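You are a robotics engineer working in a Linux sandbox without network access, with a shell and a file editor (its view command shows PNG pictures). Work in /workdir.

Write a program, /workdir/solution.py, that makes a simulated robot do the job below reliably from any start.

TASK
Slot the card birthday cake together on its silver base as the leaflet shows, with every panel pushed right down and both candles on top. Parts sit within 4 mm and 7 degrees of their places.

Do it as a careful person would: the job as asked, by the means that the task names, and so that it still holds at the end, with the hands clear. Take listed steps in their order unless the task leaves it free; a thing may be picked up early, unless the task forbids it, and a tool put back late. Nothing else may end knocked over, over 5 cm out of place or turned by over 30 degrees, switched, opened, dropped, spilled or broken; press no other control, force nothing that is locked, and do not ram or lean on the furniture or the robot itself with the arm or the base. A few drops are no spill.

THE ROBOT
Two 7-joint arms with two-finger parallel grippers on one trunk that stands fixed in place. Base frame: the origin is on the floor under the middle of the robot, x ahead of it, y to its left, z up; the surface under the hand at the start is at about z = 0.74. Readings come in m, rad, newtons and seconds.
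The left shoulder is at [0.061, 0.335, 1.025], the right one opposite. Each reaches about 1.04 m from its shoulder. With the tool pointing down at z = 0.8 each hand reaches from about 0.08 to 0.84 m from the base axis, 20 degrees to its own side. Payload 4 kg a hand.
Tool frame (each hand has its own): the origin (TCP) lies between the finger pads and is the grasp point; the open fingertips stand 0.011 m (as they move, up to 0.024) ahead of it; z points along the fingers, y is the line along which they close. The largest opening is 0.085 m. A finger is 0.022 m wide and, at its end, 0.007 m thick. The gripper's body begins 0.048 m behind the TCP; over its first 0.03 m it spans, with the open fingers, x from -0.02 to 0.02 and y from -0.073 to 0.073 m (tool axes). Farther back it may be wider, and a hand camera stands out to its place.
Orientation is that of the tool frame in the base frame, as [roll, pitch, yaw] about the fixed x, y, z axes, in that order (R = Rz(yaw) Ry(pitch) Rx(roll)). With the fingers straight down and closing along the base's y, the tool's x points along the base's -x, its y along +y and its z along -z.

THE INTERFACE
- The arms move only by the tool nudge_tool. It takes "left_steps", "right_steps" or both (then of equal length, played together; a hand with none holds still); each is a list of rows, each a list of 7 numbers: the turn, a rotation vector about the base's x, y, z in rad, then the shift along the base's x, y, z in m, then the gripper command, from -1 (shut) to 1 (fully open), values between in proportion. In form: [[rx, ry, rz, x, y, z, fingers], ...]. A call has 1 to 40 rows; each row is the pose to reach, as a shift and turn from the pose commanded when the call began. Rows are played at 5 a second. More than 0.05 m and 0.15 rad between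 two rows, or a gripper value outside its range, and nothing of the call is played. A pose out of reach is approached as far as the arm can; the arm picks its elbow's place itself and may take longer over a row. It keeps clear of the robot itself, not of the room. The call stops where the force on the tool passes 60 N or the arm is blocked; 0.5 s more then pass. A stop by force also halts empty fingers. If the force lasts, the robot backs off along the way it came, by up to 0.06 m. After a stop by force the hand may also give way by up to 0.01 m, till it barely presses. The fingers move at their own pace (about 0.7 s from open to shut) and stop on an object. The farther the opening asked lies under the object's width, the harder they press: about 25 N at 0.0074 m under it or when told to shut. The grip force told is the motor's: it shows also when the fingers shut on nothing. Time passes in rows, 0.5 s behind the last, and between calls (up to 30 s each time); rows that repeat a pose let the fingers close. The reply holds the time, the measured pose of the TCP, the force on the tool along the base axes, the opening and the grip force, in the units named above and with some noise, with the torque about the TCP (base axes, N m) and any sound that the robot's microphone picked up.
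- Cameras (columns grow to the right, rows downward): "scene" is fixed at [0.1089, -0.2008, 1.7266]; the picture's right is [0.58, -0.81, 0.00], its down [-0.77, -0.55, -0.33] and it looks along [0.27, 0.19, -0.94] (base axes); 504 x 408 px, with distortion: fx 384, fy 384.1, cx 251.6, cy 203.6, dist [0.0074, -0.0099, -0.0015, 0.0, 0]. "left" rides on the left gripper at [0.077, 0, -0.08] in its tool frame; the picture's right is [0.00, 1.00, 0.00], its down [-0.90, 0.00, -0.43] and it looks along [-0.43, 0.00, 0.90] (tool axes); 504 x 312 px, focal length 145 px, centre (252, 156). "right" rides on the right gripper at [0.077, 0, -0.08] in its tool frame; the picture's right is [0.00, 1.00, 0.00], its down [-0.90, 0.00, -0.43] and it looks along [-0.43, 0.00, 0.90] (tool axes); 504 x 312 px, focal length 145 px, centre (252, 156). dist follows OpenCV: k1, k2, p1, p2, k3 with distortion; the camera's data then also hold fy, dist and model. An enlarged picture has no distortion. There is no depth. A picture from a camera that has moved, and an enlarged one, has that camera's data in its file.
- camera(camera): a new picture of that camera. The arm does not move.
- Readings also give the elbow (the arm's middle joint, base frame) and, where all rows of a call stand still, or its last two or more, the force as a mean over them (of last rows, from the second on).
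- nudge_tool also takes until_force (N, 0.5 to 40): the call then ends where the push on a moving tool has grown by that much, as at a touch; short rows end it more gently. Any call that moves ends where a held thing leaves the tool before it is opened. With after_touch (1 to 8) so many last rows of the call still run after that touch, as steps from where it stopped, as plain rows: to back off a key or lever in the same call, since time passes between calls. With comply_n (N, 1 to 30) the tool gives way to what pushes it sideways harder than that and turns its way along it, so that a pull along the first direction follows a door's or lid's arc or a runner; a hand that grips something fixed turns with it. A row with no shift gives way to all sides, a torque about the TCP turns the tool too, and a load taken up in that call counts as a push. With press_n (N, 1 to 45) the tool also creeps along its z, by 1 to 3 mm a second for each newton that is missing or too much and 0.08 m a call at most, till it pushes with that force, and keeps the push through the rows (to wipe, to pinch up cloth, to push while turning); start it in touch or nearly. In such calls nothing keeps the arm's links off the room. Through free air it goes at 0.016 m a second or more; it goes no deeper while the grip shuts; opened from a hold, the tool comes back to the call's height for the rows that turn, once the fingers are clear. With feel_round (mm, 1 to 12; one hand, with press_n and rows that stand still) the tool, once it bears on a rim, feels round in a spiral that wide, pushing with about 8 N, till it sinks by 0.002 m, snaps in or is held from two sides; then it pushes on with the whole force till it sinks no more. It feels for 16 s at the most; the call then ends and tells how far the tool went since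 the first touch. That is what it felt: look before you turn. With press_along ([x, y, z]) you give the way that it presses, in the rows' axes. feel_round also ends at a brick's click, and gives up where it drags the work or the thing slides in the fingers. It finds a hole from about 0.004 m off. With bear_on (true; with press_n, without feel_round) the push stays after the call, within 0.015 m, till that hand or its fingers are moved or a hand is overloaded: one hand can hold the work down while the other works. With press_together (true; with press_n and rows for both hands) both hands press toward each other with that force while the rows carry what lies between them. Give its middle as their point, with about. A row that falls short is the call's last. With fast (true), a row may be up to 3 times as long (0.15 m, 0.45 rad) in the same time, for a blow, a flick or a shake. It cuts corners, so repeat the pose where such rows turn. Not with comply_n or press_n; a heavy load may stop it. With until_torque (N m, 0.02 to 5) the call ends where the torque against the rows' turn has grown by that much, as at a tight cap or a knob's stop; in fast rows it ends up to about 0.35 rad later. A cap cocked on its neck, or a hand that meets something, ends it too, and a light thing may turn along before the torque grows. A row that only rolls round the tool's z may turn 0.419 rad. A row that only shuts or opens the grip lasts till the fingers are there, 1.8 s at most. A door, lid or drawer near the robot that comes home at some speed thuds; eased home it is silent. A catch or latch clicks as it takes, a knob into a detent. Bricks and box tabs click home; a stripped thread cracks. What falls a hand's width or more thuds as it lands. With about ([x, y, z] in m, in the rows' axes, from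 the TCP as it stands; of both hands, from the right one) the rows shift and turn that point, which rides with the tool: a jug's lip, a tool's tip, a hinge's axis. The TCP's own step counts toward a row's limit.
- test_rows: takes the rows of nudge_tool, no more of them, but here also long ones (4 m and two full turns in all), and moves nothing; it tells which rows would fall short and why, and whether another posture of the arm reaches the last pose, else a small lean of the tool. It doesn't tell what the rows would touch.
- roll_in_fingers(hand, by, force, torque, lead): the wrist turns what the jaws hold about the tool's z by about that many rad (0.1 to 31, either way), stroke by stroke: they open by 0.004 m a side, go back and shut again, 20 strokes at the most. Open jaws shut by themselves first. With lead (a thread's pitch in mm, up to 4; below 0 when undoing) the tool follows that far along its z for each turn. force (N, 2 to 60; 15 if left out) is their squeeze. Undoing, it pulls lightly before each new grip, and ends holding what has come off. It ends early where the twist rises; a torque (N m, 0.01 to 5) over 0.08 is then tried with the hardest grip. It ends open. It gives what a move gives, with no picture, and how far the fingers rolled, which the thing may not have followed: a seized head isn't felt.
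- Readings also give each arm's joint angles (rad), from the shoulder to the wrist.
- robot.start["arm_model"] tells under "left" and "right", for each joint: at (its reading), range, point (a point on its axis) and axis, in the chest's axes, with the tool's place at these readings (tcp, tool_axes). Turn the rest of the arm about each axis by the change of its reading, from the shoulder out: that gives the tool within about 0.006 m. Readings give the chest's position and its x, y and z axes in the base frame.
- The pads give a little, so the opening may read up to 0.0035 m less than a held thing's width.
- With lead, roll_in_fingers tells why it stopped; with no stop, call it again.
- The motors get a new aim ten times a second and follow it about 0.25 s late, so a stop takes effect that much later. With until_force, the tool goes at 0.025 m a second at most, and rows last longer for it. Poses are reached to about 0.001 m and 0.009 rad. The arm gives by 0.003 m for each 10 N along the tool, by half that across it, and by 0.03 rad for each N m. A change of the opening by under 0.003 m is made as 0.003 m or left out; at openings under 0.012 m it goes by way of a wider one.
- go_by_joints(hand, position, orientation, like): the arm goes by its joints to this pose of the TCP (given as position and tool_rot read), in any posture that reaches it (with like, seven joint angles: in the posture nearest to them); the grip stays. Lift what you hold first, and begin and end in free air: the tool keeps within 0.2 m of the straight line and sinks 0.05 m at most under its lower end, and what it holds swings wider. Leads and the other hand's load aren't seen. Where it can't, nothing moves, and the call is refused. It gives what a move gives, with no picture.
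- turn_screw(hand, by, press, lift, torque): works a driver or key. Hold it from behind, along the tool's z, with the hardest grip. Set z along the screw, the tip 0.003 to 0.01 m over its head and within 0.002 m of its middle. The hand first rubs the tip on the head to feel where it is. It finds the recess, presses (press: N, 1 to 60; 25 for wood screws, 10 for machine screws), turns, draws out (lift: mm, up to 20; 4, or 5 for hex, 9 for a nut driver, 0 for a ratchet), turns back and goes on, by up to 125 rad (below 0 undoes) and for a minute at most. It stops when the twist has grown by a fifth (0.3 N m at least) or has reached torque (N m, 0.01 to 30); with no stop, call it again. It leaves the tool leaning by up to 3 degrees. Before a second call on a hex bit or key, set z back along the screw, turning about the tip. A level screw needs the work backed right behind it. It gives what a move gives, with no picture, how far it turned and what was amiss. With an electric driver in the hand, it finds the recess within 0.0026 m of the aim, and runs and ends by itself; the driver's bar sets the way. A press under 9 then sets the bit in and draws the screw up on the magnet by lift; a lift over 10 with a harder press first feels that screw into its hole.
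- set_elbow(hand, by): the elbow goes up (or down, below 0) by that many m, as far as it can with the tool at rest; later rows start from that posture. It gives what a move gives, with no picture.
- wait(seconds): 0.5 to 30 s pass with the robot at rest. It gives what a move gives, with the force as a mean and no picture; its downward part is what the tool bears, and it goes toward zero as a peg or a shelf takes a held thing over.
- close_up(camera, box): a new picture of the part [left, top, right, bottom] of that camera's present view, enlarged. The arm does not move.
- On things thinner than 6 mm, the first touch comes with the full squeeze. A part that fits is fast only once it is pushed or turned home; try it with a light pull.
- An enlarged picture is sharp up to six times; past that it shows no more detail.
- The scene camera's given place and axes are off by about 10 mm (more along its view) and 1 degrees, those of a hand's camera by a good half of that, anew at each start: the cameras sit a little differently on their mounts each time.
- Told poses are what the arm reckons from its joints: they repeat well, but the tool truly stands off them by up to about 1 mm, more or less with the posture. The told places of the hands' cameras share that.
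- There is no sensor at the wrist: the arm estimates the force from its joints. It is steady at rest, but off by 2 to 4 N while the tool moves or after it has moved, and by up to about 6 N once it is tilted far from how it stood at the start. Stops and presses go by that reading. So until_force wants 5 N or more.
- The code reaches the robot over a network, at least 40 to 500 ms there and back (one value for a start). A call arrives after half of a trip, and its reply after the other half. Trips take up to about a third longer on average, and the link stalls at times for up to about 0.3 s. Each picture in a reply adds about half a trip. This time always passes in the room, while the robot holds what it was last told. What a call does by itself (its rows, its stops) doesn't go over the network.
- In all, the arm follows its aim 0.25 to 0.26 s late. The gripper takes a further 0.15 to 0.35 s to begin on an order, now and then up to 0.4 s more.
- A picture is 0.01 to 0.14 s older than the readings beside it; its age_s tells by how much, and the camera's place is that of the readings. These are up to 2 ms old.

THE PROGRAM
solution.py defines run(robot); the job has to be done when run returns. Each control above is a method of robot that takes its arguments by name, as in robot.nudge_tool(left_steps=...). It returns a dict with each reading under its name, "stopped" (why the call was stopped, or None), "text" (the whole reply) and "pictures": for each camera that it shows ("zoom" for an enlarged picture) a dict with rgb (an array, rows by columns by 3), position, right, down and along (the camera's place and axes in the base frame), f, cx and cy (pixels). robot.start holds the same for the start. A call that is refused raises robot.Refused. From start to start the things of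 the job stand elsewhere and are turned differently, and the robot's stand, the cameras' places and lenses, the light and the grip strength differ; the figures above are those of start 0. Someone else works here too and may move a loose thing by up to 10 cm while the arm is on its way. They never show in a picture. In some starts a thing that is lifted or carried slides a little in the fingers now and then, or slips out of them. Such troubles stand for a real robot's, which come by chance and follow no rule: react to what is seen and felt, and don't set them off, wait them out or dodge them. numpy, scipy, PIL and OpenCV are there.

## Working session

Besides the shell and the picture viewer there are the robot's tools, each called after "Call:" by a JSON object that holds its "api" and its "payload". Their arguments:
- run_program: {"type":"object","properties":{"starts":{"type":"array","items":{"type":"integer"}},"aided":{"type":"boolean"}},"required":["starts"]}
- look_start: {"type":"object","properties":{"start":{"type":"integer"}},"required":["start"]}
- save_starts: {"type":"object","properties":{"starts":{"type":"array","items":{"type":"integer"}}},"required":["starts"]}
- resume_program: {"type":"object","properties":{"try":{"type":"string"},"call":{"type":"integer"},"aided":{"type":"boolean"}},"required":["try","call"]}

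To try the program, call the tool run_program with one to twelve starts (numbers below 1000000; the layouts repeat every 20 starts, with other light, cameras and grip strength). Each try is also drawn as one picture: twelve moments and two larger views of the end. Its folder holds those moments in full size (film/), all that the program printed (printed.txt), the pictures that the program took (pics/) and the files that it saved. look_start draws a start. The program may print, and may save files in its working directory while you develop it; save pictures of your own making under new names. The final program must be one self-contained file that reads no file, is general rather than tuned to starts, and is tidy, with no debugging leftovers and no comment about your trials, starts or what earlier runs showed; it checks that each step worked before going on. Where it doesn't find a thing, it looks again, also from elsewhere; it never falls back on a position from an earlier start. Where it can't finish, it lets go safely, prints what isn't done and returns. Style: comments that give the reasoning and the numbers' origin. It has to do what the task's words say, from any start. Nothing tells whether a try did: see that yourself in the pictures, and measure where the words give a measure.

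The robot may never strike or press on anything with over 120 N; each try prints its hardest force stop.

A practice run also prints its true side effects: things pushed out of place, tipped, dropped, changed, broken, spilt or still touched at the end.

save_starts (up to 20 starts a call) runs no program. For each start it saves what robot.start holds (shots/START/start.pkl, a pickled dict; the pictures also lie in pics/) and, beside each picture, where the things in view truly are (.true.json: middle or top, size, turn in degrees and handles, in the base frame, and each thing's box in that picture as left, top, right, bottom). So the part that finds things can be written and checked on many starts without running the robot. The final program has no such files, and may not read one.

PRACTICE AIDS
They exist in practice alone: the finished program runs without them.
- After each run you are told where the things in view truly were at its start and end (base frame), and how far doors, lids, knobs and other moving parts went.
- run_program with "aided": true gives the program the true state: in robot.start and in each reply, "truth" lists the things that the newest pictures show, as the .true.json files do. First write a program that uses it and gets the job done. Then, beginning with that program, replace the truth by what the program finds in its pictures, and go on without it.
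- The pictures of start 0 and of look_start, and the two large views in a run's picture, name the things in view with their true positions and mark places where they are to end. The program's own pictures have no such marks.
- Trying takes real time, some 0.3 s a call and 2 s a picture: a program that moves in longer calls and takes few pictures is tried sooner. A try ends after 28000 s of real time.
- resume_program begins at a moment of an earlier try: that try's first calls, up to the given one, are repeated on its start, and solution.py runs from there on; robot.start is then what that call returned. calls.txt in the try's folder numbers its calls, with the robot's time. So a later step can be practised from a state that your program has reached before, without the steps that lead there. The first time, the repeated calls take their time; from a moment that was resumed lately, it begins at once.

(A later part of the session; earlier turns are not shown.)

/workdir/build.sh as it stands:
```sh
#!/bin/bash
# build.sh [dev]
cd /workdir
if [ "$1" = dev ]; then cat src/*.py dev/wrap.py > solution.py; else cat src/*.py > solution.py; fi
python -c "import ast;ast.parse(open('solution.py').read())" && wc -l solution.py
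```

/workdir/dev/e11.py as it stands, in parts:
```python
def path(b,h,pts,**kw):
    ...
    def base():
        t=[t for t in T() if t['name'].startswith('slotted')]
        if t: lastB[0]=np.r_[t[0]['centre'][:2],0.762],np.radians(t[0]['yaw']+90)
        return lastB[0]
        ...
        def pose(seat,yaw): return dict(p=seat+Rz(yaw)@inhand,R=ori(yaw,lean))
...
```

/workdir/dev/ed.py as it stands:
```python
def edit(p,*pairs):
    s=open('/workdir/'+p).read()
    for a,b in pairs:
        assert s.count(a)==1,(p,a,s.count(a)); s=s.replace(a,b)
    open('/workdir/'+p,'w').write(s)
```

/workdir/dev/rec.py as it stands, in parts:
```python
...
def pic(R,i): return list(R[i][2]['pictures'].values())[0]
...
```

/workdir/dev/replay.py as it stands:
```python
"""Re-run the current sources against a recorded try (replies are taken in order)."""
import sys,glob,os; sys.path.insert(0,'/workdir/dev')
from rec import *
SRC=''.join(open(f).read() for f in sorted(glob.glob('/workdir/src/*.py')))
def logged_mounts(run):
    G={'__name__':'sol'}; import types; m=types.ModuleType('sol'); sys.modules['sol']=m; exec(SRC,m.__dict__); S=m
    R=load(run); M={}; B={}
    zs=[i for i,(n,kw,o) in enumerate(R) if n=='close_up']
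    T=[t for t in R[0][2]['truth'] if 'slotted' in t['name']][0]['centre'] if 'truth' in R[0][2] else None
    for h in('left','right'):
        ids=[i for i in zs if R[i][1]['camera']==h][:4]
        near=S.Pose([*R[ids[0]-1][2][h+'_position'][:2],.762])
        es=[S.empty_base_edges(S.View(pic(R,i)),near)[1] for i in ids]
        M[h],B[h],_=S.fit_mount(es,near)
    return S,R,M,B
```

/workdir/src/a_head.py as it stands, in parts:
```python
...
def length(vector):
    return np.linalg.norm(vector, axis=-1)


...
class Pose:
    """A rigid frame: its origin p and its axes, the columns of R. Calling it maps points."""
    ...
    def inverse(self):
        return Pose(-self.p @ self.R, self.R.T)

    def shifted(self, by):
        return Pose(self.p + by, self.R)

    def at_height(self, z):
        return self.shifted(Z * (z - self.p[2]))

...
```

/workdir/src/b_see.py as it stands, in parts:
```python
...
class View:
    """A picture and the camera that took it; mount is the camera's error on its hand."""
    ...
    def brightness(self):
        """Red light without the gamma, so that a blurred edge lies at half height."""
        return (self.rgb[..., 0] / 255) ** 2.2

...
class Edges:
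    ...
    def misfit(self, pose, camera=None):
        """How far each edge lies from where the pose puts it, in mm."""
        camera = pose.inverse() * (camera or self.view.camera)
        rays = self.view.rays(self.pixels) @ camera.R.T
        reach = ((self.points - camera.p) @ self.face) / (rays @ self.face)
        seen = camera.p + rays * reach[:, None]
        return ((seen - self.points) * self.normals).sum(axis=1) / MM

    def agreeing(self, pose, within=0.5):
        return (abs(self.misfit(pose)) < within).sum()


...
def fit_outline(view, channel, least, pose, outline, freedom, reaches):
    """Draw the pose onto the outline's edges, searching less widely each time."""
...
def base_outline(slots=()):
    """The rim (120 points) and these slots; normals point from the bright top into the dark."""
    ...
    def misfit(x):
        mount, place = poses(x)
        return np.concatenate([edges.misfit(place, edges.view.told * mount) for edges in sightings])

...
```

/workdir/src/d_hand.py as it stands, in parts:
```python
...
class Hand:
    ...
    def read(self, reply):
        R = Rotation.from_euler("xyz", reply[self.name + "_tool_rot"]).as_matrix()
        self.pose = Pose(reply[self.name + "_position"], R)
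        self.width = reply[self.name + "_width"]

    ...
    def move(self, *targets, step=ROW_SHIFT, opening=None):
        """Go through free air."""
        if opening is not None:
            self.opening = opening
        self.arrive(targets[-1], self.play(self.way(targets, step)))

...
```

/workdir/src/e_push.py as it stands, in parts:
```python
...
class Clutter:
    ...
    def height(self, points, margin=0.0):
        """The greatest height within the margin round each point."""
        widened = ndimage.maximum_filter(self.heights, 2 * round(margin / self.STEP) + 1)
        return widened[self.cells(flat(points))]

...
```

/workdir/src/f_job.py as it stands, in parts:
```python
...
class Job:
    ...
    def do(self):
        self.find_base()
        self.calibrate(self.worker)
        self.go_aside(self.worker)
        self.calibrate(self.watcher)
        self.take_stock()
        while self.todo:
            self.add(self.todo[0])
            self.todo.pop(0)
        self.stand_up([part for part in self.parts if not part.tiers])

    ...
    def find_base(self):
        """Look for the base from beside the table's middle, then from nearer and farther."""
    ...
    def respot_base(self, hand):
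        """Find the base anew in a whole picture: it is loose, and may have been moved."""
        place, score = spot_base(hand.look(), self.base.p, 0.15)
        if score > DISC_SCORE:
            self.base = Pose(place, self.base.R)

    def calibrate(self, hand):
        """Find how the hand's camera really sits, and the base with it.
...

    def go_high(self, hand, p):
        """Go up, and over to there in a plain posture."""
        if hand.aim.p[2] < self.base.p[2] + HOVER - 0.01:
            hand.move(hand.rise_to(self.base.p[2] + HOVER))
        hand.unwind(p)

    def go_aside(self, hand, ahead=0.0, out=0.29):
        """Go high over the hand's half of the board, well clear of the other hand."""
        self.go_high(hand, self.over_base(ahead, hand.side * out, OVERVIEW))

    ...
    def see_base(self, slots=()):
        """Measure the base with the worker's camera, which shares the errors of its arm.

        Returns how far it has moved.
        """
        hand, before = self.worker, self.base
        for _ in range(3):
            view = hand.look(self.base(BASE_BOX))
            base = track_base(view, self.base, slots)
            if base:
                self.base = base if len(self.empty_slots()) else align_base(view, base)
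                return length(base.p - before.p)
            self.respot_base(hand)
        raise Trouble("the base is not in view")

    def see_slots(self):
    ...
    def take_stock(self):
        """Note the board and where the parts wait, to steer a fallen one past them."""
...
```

```bash
cd /workdir; cp -r src old/src_v10; cat dev/ed.py; PYTHONPATH=dev python - <<'EOF'
from ed import edit
edit('src/f_job.py',
("""        self.find_base()
        self.calibrate(self.worker)
        self.go_aside(self.worker)
        self.calibrate(self.watcher)
        self.take_stock()
""","""        self.find_base()
        self.calibrate_both()
        self.take_stock()
"""),
("""    def go_high(self, hand, p):
""","""    def calibrate_both(self):
        \"\"\"Calibrate both cameras, and make them agree on the base's height.

        A camera's height on its hand trades against the base's, by 0.5 mm and rarely by 2 mm.
        Left so, the rim would look too large or too small to the other camera.
        \"\"\"
        levels = []
        for hand in self.hands:
            self.calibrate(hand)
            levels.append(self.base.p[2])
            self.go_aside(hand)
        self.base = self.base.at_height(np.mean(levels))
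        for hand, level in zip(self.hands, levels):
            lowered = hand.camera.shifted(Z * (level - self.base.p[2]))
            hand.mount = hand.camera.inverse() * lowered * hand.mount

    def go_high(self, hand, p):
"""),
("""                return length(base.p - before.p)
            self.respot_base(hand)
""","""                return length(base.p - before.p)
            hand.move(hand.aim.shifted(Z * 0.02))     # straight up, the way is always free
            self.respot_base(hand)
"""))
EOF
cat > dev/t52.py <<'EOF'
import sys,re; sys.path.insert(0,'/workdir/dev')
from replay import *
MM=1e-3
for run in sys.argv[1:]:
    S,R,M,B=logged_mounts(run)
    L=open(f'/workdir/runs/{run}/log.txt').read()
    ids=[int(x) for x in re.findall(r'#(\d+) track_base',L)]
    lev=np.mean([B[h].p[2] for h in B]); M2={}
    for h in B:
        o=R[0][2]; pose=S.Pose(o[h+'_position'],S.Rotation.from_euler('xyz',o[h+'_tool_rot']).as_matrix())
        cam=pose.inverse()*S.View(o['pictures'][h]).told
        M2[h]=cam.inverse()*cam.shifted(S.Z*(B[h].p[2]-lev))*M[h]
    out={}
    for tag,MM_,b in (('old',M,B['right']),('new',M2,B['right'].at_height(lev))):
        for i in ids:
            h=R[i][1]['camera']; v=S.View(pic(R,i),MM_[h])
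            b2,rim=S.fit_outline(v,v.brightness(),S.BASE_CONTRAST,b,S.base_outline(),[5*MM,5*MM,0,0,0,0],[5*MM,2*MM])
            if len(rim.points)>50:
                m=rim.misfit(b2); out.setdefault((tag,h),[]).append((np.median(m),rim.agreeing(b2))); 
                if rim.agreeing(b2)>35: b=b2
    print(run,[round(B[h].p[2]*1e3-762,1) for h in B],' | '.join('%s %s med %.2f..%.2f min %d'%(t,h,np.min(v,0)[0],np.max(v,0)[0],np.min(v,0)[1]) for (t,h),v in out.items()))
EOF
for r in 064_start312 064_start316 057_start71 055_start64 054_start68 052_start59 064_start317 063_start312; do python dev/t52.py $r & done; wait
```

```text
def edit(p,*pairs):
    s=open('/workdir/'+p).read()
    for a,b in pairs:
        assert s.count(a)==1,(p,a,s.count(a)); s=s.replace(a,b)
    open('/workdir/'+p,'w').write(s)
054_start68 [np.float64(1.5), np.float64(0.2)] 
064_start312 [np.float64(0.2), np.float64(2.6)] old left med -0.80..-0.65 min 0 | new left med -0.10..0.05 min 120
055_start64 [np.float64(-0.4), np.float64(1.5)] old left med -0.63..-0.61 min 0 | new left med -0.07..-0.05 min 120
057_start71 [np.float64(-0.7), np.float64(1.3)] old left med -0.72..-0.14 min 35 | old right med -0.08..0.15 min 64 | new left med -0.04..0.12 min 61 | new right med -0.08..0.15 min 64
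064_start317 [np.float64(0.4), np.float64(0.1)] old left med -0.06..0.13 min 64 | old right med -0.08..0.08 min 65 | new left med -0.15..0.05 min 64 | new right med -0.08..0.08 min 65
052_start59 [np.float64(1.2), np.float64(-0.3)] old left med 0.14..0.63 min 42 | old right med -0.27..0.11 min 63 | new left med -0.03..0.18 min 60 | new right med -0.26..0.11 min 63
063_start312 [np.float64(0.1), np.float64(1.2)] old left med -0.33..0.03 min 56 | old right med -0.31..0.16 min 56 | new left med -0.01..0.17 min 61 | new right med -0.31..0.16 min 56
064_start316 [np.float64(-0.0), np.float64(1.4)] old left med -0.50..-0.08 min 48 | old right med -0.10..0.06 min 75 | new left med -0.04..0.06 min 59 | new right med -0.10..0.06 min 75
```

```bash
cd /workdir; ./build.sh dev; cat dev/summ.py; cat dev/sl.sh
```

```text
2005 solution.py
"""Summary of dev runs: python dev/summ.py 014"""
import sys,glob,re,pickle,numpy as np
for d in sorted(glob.glob(f'/workdir/runs/{sys.argv[1]}_start*'),key=lambda d:int(d.split('start')[1])):
    L=open(d+'/log.txt').read().split('\n'); R=pickle.load(open(d+'/rec.pkl','rb'))
    O=[o for n,k,o in R if isinstance(o,dict) and 'left_elbow' in o]
    taps=[];n=0;press=[];t0=0;held=[]
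    for i,l in enumerate(L):
        if ' note ' in l: n+=1
        if ' take ' in l: t0=float(l.split()[0])
        if ' note ' in l and 'True' in l: held.append(float(l.split()[0])-t0)
        if ' lower ' in l: taps.append('%d%s'%(n,'' if 'True' in l else 'x')); n=0
        if ' press_down ' in l: press.append('%.1f'%(float(L[i-1].split('short')[1].split()[0])-6))
    lean=[re.search(r'lean (\S+)',l).group(1) for l in L if 'see_candle' in l and 'lean' in l]
    print('==',d.split('/')[-1],'t=%d'%O[-1]['clock'],open(d+'/printed.txt').read().strip()[:150].replace('\n',' | '))
    print('   taps',' '.join(taps),'| press',' '.join(press),'| lean',' '.join(lean),'| held %.1f'%np.mean(held or [0]))
    for l in L:
        e=re.search(r'err \[(.*?)\]',l); bad=e and max(abs(float(v)) for v in e.group(1).split(','))>3
        if bad or re.search('TROUBLE|STOP|TEXT|REFUSED|match_held|put_back|cage|logfail|(take|press_down) .*False|(match_\\w+|track_base|see_candle) None',l): print('  ',l[:170])
#!/bin/bash
for d in /workdir/runs/$1_start*; do echo "== $(basename $d) $(tr '\n' ' ' < $d/printed.txt | cut -c1-120)"
python - $d <<'P'
import sys,re
on=False;line=''
for l in open(sys.argv[1]+'/log.txt'):
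    w=l.split()
    if ' take ' in l and 'cream' in l: on=True; line=' '.join(w[3:5])+':'
    if not on: continue
    if 'FORCED' in l: line+=' SL('+' '.join(w[-5::2])+')'
    elif ' push short' in l: line+=' %s%s'%(w[4],'!' if w[-1]=='stop' else '')
    elif 'match_held' in l: line+=' held'+(re.search(r'guess (.*?) err',l+' err').group(1).replace(', ',',') if 'guess' in l else ' None')
    elif 'LIFTED' in l: line+=' LIFTED'
    elif ' lower ' in l: line+=' <%s>'%w[-1][0]
    elif 'TROUBLE' in l: line+=' T:'+' '.join(w[3:6])
    elif ' regrip ' in l: line+=' REGRIP'
    elif ' press_down ' in l: line+=' P'+w[-1]
    elif re.search(r'#\d+ add ',l): print('  ',line[:420]); on=False
if on: print('  ',line[:600],'...')
P
done
```

Call:
{"api": "run_program", "payload": {"starts": [400,401,402,403,404,405,406,407,408,409]}}

```text
start 400: the program ran to its end; ended at 524 s after 314 calls; force stops 0; side effects: none; picture: runs/065_start400/film.png
truly, at the start (base frame, m): low pink card panel middle [0.378, 0.255, 0.771], turned -90.0 degrees; medium pink card panel middle [0.547, 0.255, 0.785], turned -90.0 degrees; tall pink card panel middle [0.603, 0.255, 0.798], turned -90.0 degrees; medium pink card panel middle [0.491, 0.255, 0.785], turned -90.0 degrees; low pink card panel middle [0.434, 0.255, 0.771], turned -90.0 degrees; low cream card panel middle [0.434, -0.325, 0.767], turned -90.0 degrees; medium cream card panel middle [0.49, -0.325, 0.781], turned -90.0 degrees; tall cream card panel middle [0.602, -0.325, 0.794], turned -90.0 degrees; medium cream card panel middle [0.546, -0.325, 0.781], turned -90.0 degrees; low cream card panel middle [0.378, -0.325, 0.767], turned -90.0 degrees; card candle middle [0.375, 0.005, 0.777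], turned -90.0 degrees; card candle middle [0.375, -0.075, 0.777], turned -90.0 degrees; slotted silver base middle [0.515, -0.035, 0.756], turned -90.0 degrees; blue project board middle [0.49, -0.035, 0.751], turned -90.0 degrees; birthday cake leaflet middle [0.793, -0.01, 0.873], turned -95.0 degrees
truly, at the end (base frame, m): low pink card panel middle [0.458, -0.035, 0.774], turned -90.0 degrees; medium pink card panel middle [0.546, -0.035, 0.788], turned -90.0 degrees; tall pink card panel middle [0.516, -0.035, 0.801], turned -90.0 degrees; medium pink card panel middle [0.486, -0.035, 0.788], turned -90.0 degrees; low pink card panel middle [0.574, -0.035, 0.774], turned -90.0 degrees; low cream card panel middle [0.516, 0.023, 0.779], turned 0.0 degrees; medium cream card panel middle [0.516, -0.065, 0.793], turned 0.0 degrees; tall cream card panel middle [0.516, -0.035, 0.806], turned 0.0 degrees; medium cream card panel middle [0.516, -0.005, 0.793], turned 0.0 degrees; low cream card panel middle [0.516, -0.093, 0.779], turned 0.0 degrees; card candle middle [0.516, -0.049, 0.862], turned 180.0 degrees; card candle middle [0.516, -0.019, 0.862], turned 180.0 degrees; slotted silver base middle [0.516, -0.035, 0.756], turned -90.0 degrees; blue project board middle [0.49, -0.035, 0.751], turned -90.0 degrees; birthday cake leaflet middle [0.793, -0.01, 0.873], turned -95.0 degrees
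The cake is built.

start 401: the program ran to its end; ended at 554 s after 334 calls; force stops 0; side effects: none; picture: runs/065_start401/film.png
truly, at the start (base frame, m): low pink card panel middle [0.328, 0.305, 0.771], turned -90.0 degrees; medium pink card panel middle [0.497, 0.305, 0.785], turned -90.0 degrees; tall pink card panel middle [0.553, 0.305, 0.798], turned -90.0 degrees; medium pink card panel middle [0.441, 0.305, 0.785], turned -90.0 degrees; low pink card panel middle [0.384, 0.305, 0.771], turned -90.0 degrees; low cream card panel middle [0.384, -0.275, 0.767], turned -90.0 degrees; medium cream card panel middle [0.44, -0.275, 0.781], turned -90.0 degrees; tall cream card panel middle [0.552, -0.275, 0.794], turned -90.0 degrees; medium cream card panel middle [0.496, -0.275, 0.781], turned -90.0 degrees; low cream card panel middle [0.328, -0.275, 0.767], turned -90.0 degrees; card candle middle [0.325, 0.055, 0.777], turned -90.0 degrees; card candle middle [0.325, -0.025, 0.777], turned -90.0 degrees; slotted silver base middle [0.465, 0.015, 0.756], turned -90.0 degrees; blue project board middle [0.44, 0.015, 0.751], turned -90.0 degrees; birthday cake leaflet middle [0.76, 0.061, 0.873], turned -88.0 degrees
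truly, at the end (base frame, m): low pink card panel middle [0.406, 0.014, 0.774], turned -90.0 degrees; medium pink card panel middle [0.494, 0.015, 0.788], turned -90.0 degrees; tall pink card panel middle [0.464, 0.015, 0.801], turned -90.0 degrees; medium pink card panel middle [0.434, 0.015, 0.788], turned -90.0 degrees; low pink card panel middle [0.522, 0.015, 0.774], turned -90.0 degrees; low cream card panel middle [0.464, 0.073, 0.779], turned 0.0 degrees; medium cream card panel middle [0.464, -0.015, 0.793], turned 0.0 degrees; tall cream card panel middle [0.464, 0.015, 0.806], turned 0.0 degrees; medium cream card panel middle [0.464, 0.045, 0.793], turned 0.0 degrees; low cream card panel middle [0.465, -0.043, 0.779], turned 0.0 degrees; card candle middle [0.464, 0.0, 0.862], turned -179.0 degrees; card candle middle [0.464, 0.03, 0.862], turned -180.0 degrees; slotted silver base middle [0.464, 0.015, 0.756], turned -90.0 degrees; blue project board middle [0.44, 0.015, 0.751], turned -90.0 degrees; birthday cake leaflet middle [0.76, 0.061, 0.873], turned -88.0 degrees
The cake is built.

start 402: the program ran to its end; ended at 640 s after 311 calls; force stops 0; side effects: none; picture: runs/065_start402/film.png
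truly, at the start (base frame, m): low pink card panel middle [0.328, 0.305, 0.771], turned -90.0 degrees; medium pink card panel middle [0.497, 0.305, 0.785], turned -90.0 degrees; tall pink card panel middle [0.553, 0.305, 0.798], turned -90.0 degrees; medium pink card panel middle [0.441, 0.305, 0.785], turned -90.0 degrees; low pink card panel middle [0.384, 0.305, 0.771], turned -90.0 degrees; low cream card panel middle [0.384, -0.275, 0.767], turned -90.0 degrees; medium cream card panel middle [0.44, -0.275, 0.781], turned -90.0 degrees; tall cream card panel middle [0.552, -0.275, 0.794], turned -90.0 degrees; medium cream card panel middle [0.496, -0.275, 0.781], turned -90.0 degrees; low cream card panel middle [0.328, -0.275, 0.767], turned -90.0 degrees; card candle middle [0.325, 0.055, 0.777], turned -90.0 degrees; card candle middle [0.325, -0.025, 0.777], turned -90.0 degrees; birthday cake leaflet middle [0.751, -0.097, 0.873], turned -83.0 degrees; slotted silver base middle [0.465, 0.015, 0.756], turned -90.0 degrees; blue project board middle [0.44, 0.015, 0.751], turned -90.0 degrees
truly, at the end (base frame, m): low pink card panel middle [0.408, 0.016, 0.774], turned -90.0 degrees; medium pink card panel middle [0.496, 0.016, 0.788], turned -90.0 degrees; tall pink card panel middle [0.466, 0.016, 0.801], turned -90.0 degrees; medium pink card panel middle [0.436, 0.016, 0.788], turned -90.0 degrees; low pink card panel middle [0.524, 0.016, 0.774], turned -90.0 degrees; low cream card panel middle [0.466, 0.074, 0.779], turned 0.0 degrees; medium cream card panel middle [0.466, -0.014, 0.793], turned 0.0 degrees; tall cream card panel middle [0.466, 0.016, 0.806], turned 0.0 degrees; medium cream card panel middle [0.467, 0.046, 0.793], turned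 0.0 degrees; low cream card panel middle [0.466, -0.042, 0.779], turned 0.0 degrees; card candle middle [0.466, 0.031, 0.862], turned -180.0 degrees; card candle middle [0.466, 0.001, 0.862], turned 180.0 degrees; birthday cake leaflet middle [0.751, -0.097, 0.873], turned -83.0 degrees; slotted silver base middle [0.466, 0.015, 0.756], turned -90.0 degrees; blue project board middle [0.44, 0.015, 0.751], turned -90.0 degrees
The cake is built.

start 403: the program ran to its end; ended at 503 s after 312 calls; force stops 0; side effects: none; picture: runs/065_start403/film.png
truly, at the start (base frame, m): low pink card panel middle [0.328, 0.305, 0.771], turned -90.0 degrees; medium pink card panel middle [0.497, 0.305, 0.785], turned -90.0 degrees; tall pink card panel middle [0.553, 0.305, 0.798], turned -90.0 degrees; medium pink card panel middle [0.441, 0.305, 0.785], turned -90.0 degrees; low pink card panel middle [0.384, 0.305, 0.771], turned -90.0 degrees; low cream card panel middle [0.384, -0.275, 0.767], turned -90.0 degrees; medium cream card panel middle [0.44, -0.275, 0.781], turned -90.0 degrees; tall cream card panel middle [0.552, -0.275, 0.794], turned -90.0 degrees; medium cream card panel middle [0.496, -0.275, 0.781], turned -90.0 degrees; low cream card panel middle [0.328, -0.275, 0.767], turned -90.0 degrees; card candle middle [0.325, 0.055, 0.777], turned -90.0 degrees; card candle middle [0.325, -0.025, 0.777], turned -90.0 degrees; birthday cake leaflet middle [0.747, -0.069, 0.873], turned -98.0 degrees; slotted silver base middle [0.465, 0.015, 0.756], turned -90.0 degrees; blue project board middle [0.44, 0.015, 0.751], turned -90.0 degrees
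truly, at the end (base frame, m): low pink card panel middle [0.404, 0.014, 0.774], turned -90.0 degrees; medium pink card panel middle [0.492, 0.015, 0.788], turned -90.0 degrees; tall pink card panel middle [0.462, 0.015, 0.801], turned -90.0 degrees; medium pink card panel middle [0.432, 0.015, 0.788], turned -90.0 degrees; low pink card panel middle [0.52, 0.014, 0.774], turned -90.0 degrees; low cream card panel middle [0.462, 0.073, 0.779], turned 0.0 degrees; medium cream card panel middle [0.462, -0.015, 0.793], turned 0.0 degrees; tall cream card panel middle [0.462, 0.015, 0.806], turned 0.0 degrees; medium cream card panel middle [0.462, 0.045, 0.793], turned 0.0 degrees; low cream card panel middle [0.462, -0.043, 0.779], turned 0.0 degrees; card candle middle [0.463, 0.03, 0.862], turned 180.0 degrees; card candle middle [0.463, 0.0, 0.862], turned 180.0 degrees; slotted silver base middle [0.462, 0.014, 0.756], turned -90.0 degrees; birthday cake leaflet middle [0.747, -0.069, 0.873], turned -98.0 degrees; blue project board middle [0.44, 0.015, 0.751], turned -90.0 degrees
The cake is built.

start 404: the program ran to its end; ended at 577 s after 341 calls; force stops 0; side effects: none; picture: runs/065_start404/film.png
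truly, at the start (base frame, m): low pink card panel middle [0.278, 0.355, 0.771], turned -90.0 degrees; medium pink card panel middle [0.447, 0.355, 0.785], turned -90.0 degrees; tall pink card panel middle [0.503, 0.355, 0.798], turned -90.0 degrees; medium pink card panel middle [0.391, 0.355, 0.785], turned -90.0 degrees; low pink card panel middle [0.334, 0.355, 0.771], turned -90.0 degrees; low cream card panel middle [0.334, -0.225, 0.767], turned -90.0 degrees; medium cream card panel middle [0.39, -0.225, 0.781], turned -90.0 degrees; tall cream card panel middle [0.502, -0.225, 0.794], turned -90.0 degrees; medium cream card panel middle [0.446, -0.225, 0.781], turned -90.0 degrees; low cream card panel middle [0.278, -0.225, 0.767], turned -90.0 degrees; card candle middle [0.275, 0.105, 0.777], turned -90.0 degrees; card candle middle [0.275, 0.025, 0.777], turned -90.0 degrees; slotted silver base middle [0.415, 0.065, 0.756], turned -90.0 degrees; blue project board middle [0.39, 0.065, 0.751], turned -90.0 degrees; birthday cake leaflet middle [0.684, 0.133, 0.873], turned -90.0 degrees
truly, at the end (base frame, m): low pink card panel middle [0.356, 0.065, 0.774], turned -90.0 degrees; medium pink card panel middle [0.444, 0.066, 0.788], turned -90.0 degrees; tall pink card panel middle [0.414, 0.066, 0.801], turned -90.0 degrees; medium pink card panel middle [0.384, 0.066, 0.788], turned -90.0 degrees; low pink card panel middle [0.472, 0.065, 0.774], turned -90.0 degrees; low cream card panel middle [0.414, 0.124, 0.779], turned 0.0 degrees; medium cream card panel middle [0.414, 0.035, 0.793], turned 0.0 degrees; tall cream card panel middle [0.414, 0.065, 0.806], turned 0.0 degrees; medium cream card panel middle [0.414, 0.095, 0.793], turned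 0.0 degrees; low cream card panel middle [0.414, 0.008, 0.779], turned 0.0 degrees; card candle middle [0.414, 0.051, 0.862], turned -180.0 degrees; card candle middle [0.414, 0.081, 0.862], turned -180.0 degrees; birthday cake leaflet middle [0.684, 0.133, 0.873], turned -90.0 degrees; slotted silver base middle [0.414, 0.065, 0.756], turned -90.0 degrees; blue project board middle [0.39, 0.065, 0.751], turned -90.0 degrees
The cake is built.

start 405: the program ran to its end; ended at 549 s after 333 calls; force stops 0; side effects: none; picture: runs/065_start405/film.png
truly, at the start (base frame, m): low pink card panel middle [0.278, 0.255, 0.771], turned -90.0 degrees; medium pink card panel middle [0.447, 0.255, 0.785], turned -90.0 degrees; tall pink card panel middle [0.503, 0.255, 0.798], turned -90.0 degrees; medium pink card panel middle [0.391, 0.255, 0.785], turned -90.0 degrees; low pink card panel middle [0.334, 0.255, 0.771], turned -90.0 degrees; low cream card panel middle [0.334, -0.325, 0.767], turned -90.0 degrees; medium cream card panel middle [0.39, -0.325, 0.781], turned -90.0 degrees; tall cream card panel middle [0.502, -0.325, 0.794], turned -90.0 degrees; medium cream card panel middle [0.446, -0.325, 0.781], turned -90.0 degrees; low cream card panel middle [0.278, -0.325, 0.767], turned -90.0 degrees; card candle middle [0.275, 0.005, 0.777], turned -90.0 degrees; card candle middle [0.275, -0.075, 0.777], turned -90.0 degrees; birthday cake leaflet middle [0.688, 0.094, 0.873], turned -94.0 degrees; slotted silver base middle [0.415, -0.035, 0.756], turned -90.0 degrees; blue project board middle [0.39, -0.035, 0.751], turned -90.0 degrees
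truly, at the end (base frame, m): low pink card panel middle [0.357, -0.034, 0.774], turned -90.0 degrees; medium pink card panel middle [0.445, -0.035, 0.788], turned -90.0 degrees; tall pink card panel middle [0.415, -0.035, 0.801], turned 90.0 degrees; medium pink card panel middle [0.385, -0.035, 0.788], turned -90.0 degrees; low pink card panel middle [0.473, -0.035, 0.774], turned -90.0 degrees; low cream card panel middle [0.415, 0.023, 0.779], turned 0.0 degrees; medium cream card panel middle [0.415, -0.065, 0.793], turned 0.0 degrees; tall cream card panel middle [0.415, -0.035, 0.806], turned 0.0 degrees; medium cream card panel middle [0.415, -0.005, 0.793], turned 0.0 degrees; low cream card panel middle [0.415, -0.093, 0.779], turned 0.0 degrees; card candle middle [0.416, -0.02, 0.862], turned -180.0 degrees; card candle middle [0.415, -0.05, 0.862], turned -180.0 degrees; birthday cake leaflet middle [0.688, 0.094, 0.873], turned -94.0 degrees; slotted silver base middle [0.416, -0.035, 0.756], turned -90.0 degrees; blue project board middle [0.39, -0.035, 0.751], turned -90.0 degrees
The cake is built.

start 406: the program ran to its end; ended at 687 s after 418 calls; force stops 0; side effects: none; picture: runs/065_start406/film.png
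truly, at the start (base frame, m): low pink card panel middle [0.328, 0.255, 0.771], turned -90.0 degrees; medium pink card panel middle [0.497, 0.255, 0.785], turned -90.0 degrees; tall pink card panel middle [0.553, 0.255, 0.798], turned -90.0 degrees; medium pink card panel middle [0.441, 0.255, 0.785], turned -90.0 degrees; low pink card panel middle [0.384, 0.255, 0.771], turned -90.0 degrees; low cream card panel middle [0.384, -0.325, 0.767], turned -90.0 degrees; medium cream card panel middle [0.44, -0.325, 0.781], turned -90.0 degrees; tall cream card panel middle [0.552, -0.325, 0.794], turned -90.0 degrees; medium cream card panel middle [0.496, -0.325, 0.781], turned -90.0 degrees; low cream card panel middle [0.328, -0.325, 0.767], turned -90.0 degrees; card candle middle [0.325, 0.005, 0.777], turned -90.0 degrees; card candle middle [0.325, -0.075, 0.777], turned -90.0 degrees; slotted silver base middle [0.465, -0.035, 0.756], turned -90.0 degrees; blue project board middle [0.44, -0.035, 0.751], turned -90.0 degrees; birthday cake leaflet middle [0.732, -0.032, 0.873], turned -87.0 degrees
truly, at the end (base frame, m): low pink card panel middle [0.407, -0.036, 0.774], turned -90.0 degrees; medium pink card panel middle [0.495, -0.035, 0.788], turned -90.0 degrees; tall pink card panel middle [0.465, -0.035, 0.801], turned -90.0 degrees; medium pink card panel middle [0.435, -0.035, 0.788], turned -90.0 degrees; low pink card panel middle [0.523, -0.035, 0.774], turned -90.0 degrees; low cream card panel middle [0.465, 0.023, 0.779], turned 0.0 degrees; medium cream card panel middle [0.465, -0.065, 0.793], turned 0.0 degrees; tall cream card panel middle [0.465, -0.035, 0.806], turned 0.0 degrees; medium cream card panel middle [0.465, -0.005, 0.793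], turned 0.0 degrees; low cream card panel middle [0.465, -0.093, 0.779], turned 0.0 degrees; card candle middle [0.465, -0.05, 0.862], turned -180.0 degrees; card candle middle [0.465, -0.02, 0.862], turned 180.0 degrees; slotted silver base middle [0.465, -0.035, 0.756], turned -90.0 degrees; blue project board middle [0.44, -0.035, 0.751], turned -90.0 degrees
The cake is built.

start 407: the program ran to its end; ended at 780 s after 395 calls; force stops 0; side effects: none; picture: runs/065_start407/film.png
truly, at the start (base frame, m): low pink card panel middle [0.428, 0.305, 0.771], turned -90.0 degrees; medium pink card panel middle [0.597, 0.305, 0.785], turned -90.0 degrees; tall pink card panel middle [0.653, 0.305, 0.798], turned -90.0 degrees; medium pink card panel middle [0.541, 0.305, 0.785], turned -90.0 degrees; low pink card panel middle [0.484, 0.305, 0.771], turned -90.0 degrees; low cream card panel middle [0.484, -0.275, 0.767], turned -90.0 degrees; medium cream card panel middle [0.54, -0.275, 0.781], turned -90.0 degrees; tall cream card panel middle [0.652, -0.275, 0.794], turned -90.0 degrees; medium cream card panel middle [0.596, -0.275, 0.781], turned -90.0 degrees; low cream card panel middle [0.428, -0.275, 0.767], turned -90.0 degrees; card candle middle [0.425, 0.055, 0.777], turned -90.0 degrees; card candle middle [0.425, -0.025, 0.777], turned -90.0 degrees; slotted silver base middle [0.565, 0.015, 0.756], turned -90.0 degrees; blue project board middle [0.54, 0.015, 0.751], turned -90.0 degrees; birthday cake leaflet middle [0.851, -0.047, 0.873], turned -95.0 degrees
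truly, at the end (base frame, m): low pink card panel middle [0.507, 0.017, 0.774], turned -90.0 degrees; medium pink card panel middle [0.595, 0.017, 0.788], turned -90.0 degrees; tall pink card panel middle [0.565, 0.017, 0.801], turned -90.0 degrees; medium pink card panel middle [0.535, 0.017, 0.788], turned -90.0 degrees; low pink card panel middle [0.623, 0.016, 0.774], turned -90.0 degrees; low cream card panel middle [0.566, 0.075, 0.779], turned 0.0 degrees; medium cream card panel middle [0.565, -0.013, 0.793], turned 0.0 degrees; tall cream card panel middle [0.565, 0.017, 0.806], turned 0.0 degrees; medium cream card panel middle [0.565, 0.047, 0.793], turned 0.0 degrees; low cream card panel middle [0.565, -0.041, 0.779], turned 0.0 degrees; card candle middle [0.565, 0.031, 0.862], turned -179.0 degrees; card candle middle [0.565, 0.002, 0.862], turned 180.0 degrees; slotted silver base middle [0.565, 0.016, 0.756], turned -90.0 degrees; blue project board middle [0.54, 0.015, 0.751], turned -90.0 degrees; birthday cake leaflet middle [0.851, -0.047, 0.873], turned -95.0 degrees
The cake is built.

start 408: the program ran to its end; ended at 501 s after 209 calls; force stops 0; side effects: none; picture: runs/065_start408/film.png
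truly, at the start (base frame, m): low pink card panel middle [0.428, 0.305, 0.771], turned -90.0 degrees; medium pink card panel middle [0.597, 0.305, 0.785], turned -90.0 degrees; tall pink card panel middle [0.653, 0.305, 0.798], turned -90.0 degrees; medium pink card panel middle [0.541, 0.305, 0.785], turned -90.0 degrees; low pink card panel middle [0.484, 0.305, 0.771], turned -90.0 degrees; low cream card panel middle [0.484, -0.275, 0.767], turned -90.0 degrees; medium cream card panel middle [0.54, -0.275, 0.781], turned -90.0 degrees; tall cream card panel middle [0.652, -0.275, 0.794], turned -90.0 degrees; medium cream card panel middle [0.596, -0.275, 0.781], turned -90.0 degrees; low cream card panel middle [0.428, -0.275, 0.767], turned -90.0 degrees; card candle middle [0.425, 0.055, 0.777], turned -90.0 degrees; card candle middle [0.425, -0.025, 0.777], turned -90.0 degrees; slotted silver base middle [0.565, 0.015, 0.756], turned -90.0 degrees; blue project board middle [0.54, 0.015, 0.751], turned -90.0 degrees; birthday cake leaflet middle [0.817, 0.012, 0.873], turned -90.0 degrees
truly, at the end (base frame, m): low pink card panel middle [0.428, 0.305, 0.771], turned -90.0 degrees; medium pink card panel middle [0.596, 0.305, 0.785], turned -90.0 degrees; tall pink card panel middle [0.716, 0.172, 0.749], turned -87.0 degrees; medium pink card panel middle [0.54, 0.305, 0.785], turned -90.0 degrees; low pink card panel middle [0.484, 0.305, 0.771], turned -90.0 degrees; low cream card panel middle [0.484, -0.275, 0.767], turned -90.0 degrees; medium cream card panel middle [0.54, -0.275, 0.781], turned -90.0 degrees; tall cream card panel middle [0.652, -0.275, 0.794], turned -90.0 degrees; medium cream card panel middle [0.596, -0.275, 0.781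], turned -90.0 degrees; low cream card panel middle [0.428, -0.275, 0.767], turned -90.0 degrees; card candle middle [0.425, 0.055, 0.777], turned -90.0 degrees; card candle middle [0.425, -0.025, 0.777], turned -90.0 degrees; birthday cake leaflet middle [0.84, -0.078, 0.873], turned -84.0 degrees; slotted silver base middle [0.565, 0.015, 0.756], turned -90.0 degrees; blue project board middle [0.54, 0.015, 0.751], turned -90.0 degrees
The cake is not finished: the fallen tall pink panel could not be picked up.
Not put in: tall pink panel, medium pink panel, medium pink panel, low pink panel, low pink panel, tall cream panel, medium cream panel, medium cream panel, low cream panel, low cream panel, candle, candle

start 409: the program ran to its end; ended at 600 s after 315 calls; force stops 0; side effects: none; picture: runs/065_start409/film.png
truly, at the start (base frame, m): low pink card panel middle [0.328, 0.305, 0.771], turned -90.0 degrees; medium pink card panel middle [0.497, 0.305, 0.785], turned -90.0 degrees; tall pink card panel middle [0.553, 0.305, 0.798], turned -90.0 degrees; medium pink card panel middle [0.441, 0.305, 0.785], turned -90.0 degrees; low pink card panel middle [0.384, 0.305, 0.771], turned -90.0 degrees; low cream card panel middle [0.384, -0.275, 0.767], turned -90.0 degrees; medium cream card panel middle [0.44, -0.275, 0.781], turned -90.0 degrees; tall cream card panel middle [0.552, -0.275, 0.794], turned -90.0 degrees; medium cream card panel middle [0.496, -0.275, 0.781], turned -90.0 degrees; low cream card panel middle [0.328, -0.275, 0.767], turned -90.0 degrees; card candle middle [0.325, 0.055, 0.777], turned -90.0 degrees; card candle middle [0.325, -0.025, 0.777], turned -90.0 degrees; slotted silver base middle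 [0.465, 0.015, 0.756], turned -90.0 degrees; blue project board middle [0.44, 0.015, 0.751], turned -90.0 degrees; birthday cake leaflet middle [0.744, 0.026, 0.873], turned -84.0 degrees
truly, at the end (base frame, m): low pink card panel middle [0.406, 0.016, 0.774], turned -90.0 degrees; medium pink card panel middle [0.494, 0.015, 0.788], turned -91.0 degrees; tall pink card panel middle [0.464, 0.016, 0.801], turned -90.0 degrees; medium pink card panel middle [0.434, 0.016, 0.788], turned -91.0 degrees; low pink card panel middle [0.522, 0.016, 0.774], turned -90.0 degrees; low cream card panel middle [0.465, 0.074, 0.779], turned 0.0 degrees; medium cream card panel middle [0.464, -0.014, 0.793], turned 0.0 degrees; tall cream card panel middle [0.464, 0.016, 0.806], turned 0.0 degrees; medium cream card panel middle [0.464, 0.046, 0.793], turned 0.0 degrees; low cream card panel middle [0.464, -0.042, 0.779], turned -1.0 degrees; card candle middle [0.464, 0.001, 0.862], turned 180.0 degrees; card candle middle [0.464, 0.031, 0.862], turned 180.0 degrees; slotted silver base middle [0.464, 0.015, 0.756], turned -90.0 degrees; blue project board middle [0.44, 0.015, 0.751], turned -90.0 degrees
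The cake is built.
```

```bash
cd /workdir; grep -v -e unwind -e swing -e survey runs/065_start408/log.txt | cut -c1-190 | grep -v "push short" | head -120
```

```text
  31.3 #15 fit_mount mount [5.7, 1.6, -7.4] base [564.7, 15.8, 762.6] yaw -0.0017 good 1.00 n [210, 210, 210, 210]  
  49.9 #26 fit_mount mount [-1.7, -4.4, 0.7] base [564.6, 16.1, 762.1] yaw 0.0033 good 0.98 n [210, 210, 210, 210]  
  61.8 #33 track_base moved [0.18, -0.59] yaw 0.01  
  71.6 #38 match_standing from guess [2.7, -0.1, 0.0] yaw -90.1  
  82.4 #42 grip q [0.347, 0.899, 0.646, 1.211, -0.527, 1.199, -1.267] elbow [0.374, 0.223, 1.284] 
  82.4 #42 take tall pink panel None 
  83.9 STOP #43 stopped in row 5 (left hand): the held thing left the tool; the commanded pose is now the measured one
  83.9 TROUBLE #43 it slipped out of the fingers
  94.0 #47 match_fallen at [699.0, 308.0, 756.0] up -0 tilt 104  
 119.6 #58 track_base moved [-0.37, -0.04] yaw 0.01  
 119.6 #58 shove left [712.0, 378.0, 750.0] -> [712.0, 278.0] floor True goal [691.0, 217.0] cost 438 
 125.0 #60 match_fallen at [705.0, 276.0, 751.0] up 0 tilt 100  
 145.3 #68 track_base moved [-0.33, 0.4] yaw 0.01  
 145.3 #68 shove left [696.0, 369.0, 750.0] -> [697.0, 323.0] floor True goal [706.0, 238.0] cost 531 
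 149.9 #70 match_fallen at [705.0, 239.0, 752.0] up 2 tilt 100  
 170.1 #78 track_base moved [0.1, -0.01] yaw 0.01  
 170.1 #78 shove left [694.0, 332.0, 750.0] -> [695.0, 290.0] floor True goal [707.0, 205.0] cost 455 
 174.9 #80 match_fallen at [705.0, 205.0, 752.0] up 3 tilt 100  
 193.0 #87 track_base moved [0.7, -0.19] yaw 0.01  
 193.0 #87 shove left [700.0, 299.0, 750.0] -> [693.0, 262.0] floor True goal [704.0, 176.0] cost 424 
 197.6 #89 match_fallen at [705.0, 198.0, 752.0] up 4 tilt 100  
 218.3 #97 track_base moved [-0.22, 0.09] yaw 0.01  
 218.3 #97 shove left [698.0, 292.0, 750.0] -> [693.0, 262.0] floor True goal [705.0, 177.0] cost 425 
 223.0 #99 match_fallen at [703.0, 177.0, 752.0] up 7 tilt 100  
 242.4 #106 track_base moved [0.01, -0.1] yaw 0.01  
 242.4 #106 shove left [709.0, 252.0, 750.0] -> [706.0, 230.0] floor True goal [701.0, 166.0] cost 417 
 247.2 #108 match_fallen at [703.0, 177.0, 752.0] up 7 tilt 100  
 264.8 #115 track_base moved [0.03, 0.04] yaw 0.01  
 264.8 #115 shove left [691.0, 270.0, 750.0] -> [690.0, 258.0] floor True goal [703.0, 173.0] cost 421 
 269.6 #117 match_fallen at [703.0, 174.0, 752.0] up 7 tilt 100  
 286.8 #124 track_base moved [-0.63, -0.04] yaw 0.01  
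 286.8 #124 shove left [697.0, 78.0, 750.0] -> [693.0, 89.0] floor True goal [703.0, 176.0] cost 419 
 290.7 #126 match_fallen at [704.0, 177.0, 752.0] up 5 tilt 100  
 310.1 #133 track_base moved [0.25, -0.03] yaw 0.01  
 310.1 #133 shove left [710.0, 248.0, 750.0] -> [711.0, 234.0] floor True goal [705.0, 171.0] cost 422 
 314.7 #135 match_fallen at [704.0, 173.0, 752.0] up 5 tilt 100  
 333.5 #142 track_base moved [-0.13, -0.13] yaw 0.01  
 333.5 #142 shove left [696.0, 77.0, 750.0] -> [692.0, 88.0] floor True goal [704.0, 176.0] cost 421 
 337.5 #144 match_fallen at [705.0, 176.0, 752.0] up 5 tilt 100  
 355.7 #151 track_base moved [0.49, 0.29] yaw 0.01  
 355.7 #151 shove left [697.0, 270.0, 750.0] -> [695.0, 258.0] floor True goal [705.0, 173.0] cost 422 
 360.4 #153 match_fallen at [706.0, 173.0, 752.0] up 5 tilt 98  
 379.4 #160 track_base moved [0.07, -0.05] yaw 0.01  
 379.4 #160 shove left [680.0, 267.0, 750.0] -> [678.0, 255.0] floor True goal [706.0, 171.0] cost 426 
 384.1 #162 match_fallen at [706.0, 172.0, 752.0] up 6 tilt 98  
 402.7 #169 track_base moved [-0.54, -0.03] yaw 0.01  
 402.7 #169 shove left [695.0, 76.0, 750.0] -> [690.0, 89.0] floor True goal [706.0, 177.0] cost 424 
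 406.7 #171 match_fallen at [708.0, 177.0, 752.0] up 3 tilt 98  
 424.7 #178 track_base moved [0.41, -0.23] yaw 0.01  
 424.7 #178 shove left [701.0, 270.0, 750.0] -> [698.0, 258.0] floor True goal [708.0, 173.0] cost 427 
 429.4 #180 match_fallen at [709.0, 173.0, 752.0] up 4 tilt 98  
 447.1 #187 track_base moved [-0.55, 0.25] yaw 0.01  
 447.1 #187 shove left [694.0, 77.0, 750.0] -> [690.0, 88.0] floor True goal [709.0, 176.0] cost 428 
 451.2 #189 match_fallen at [710.0, 176.0, 752.0] up 2 tilt 98  
 469.3 #196 track_base moved [0.5, -0.06] yaw 0.01  
 469.3 #196 shove left [705.0, 270.0, 750.0] -> [702.0, 256.0] floor True goal [710.0, 170.0] cost 430 
 473.9 #198 match_fallen at [709.0, 173.0, 752.0] up 2 tilt 98  
 491.5 #205 track_base moved [0.06, 0.02] yaw 0.01  
 491.5 #205 shove left [689.0, 268.0, 750.0] -> [686.0, 256.0] floor True goal [710.0, 170.0] cost 430 
 496.1 #207 match_fallen at [710.0, 172.0, 752.0] up 3 tilt 98  
 496.1 TROUBLE #207 the fallen tall pink panel could not be picked up
```

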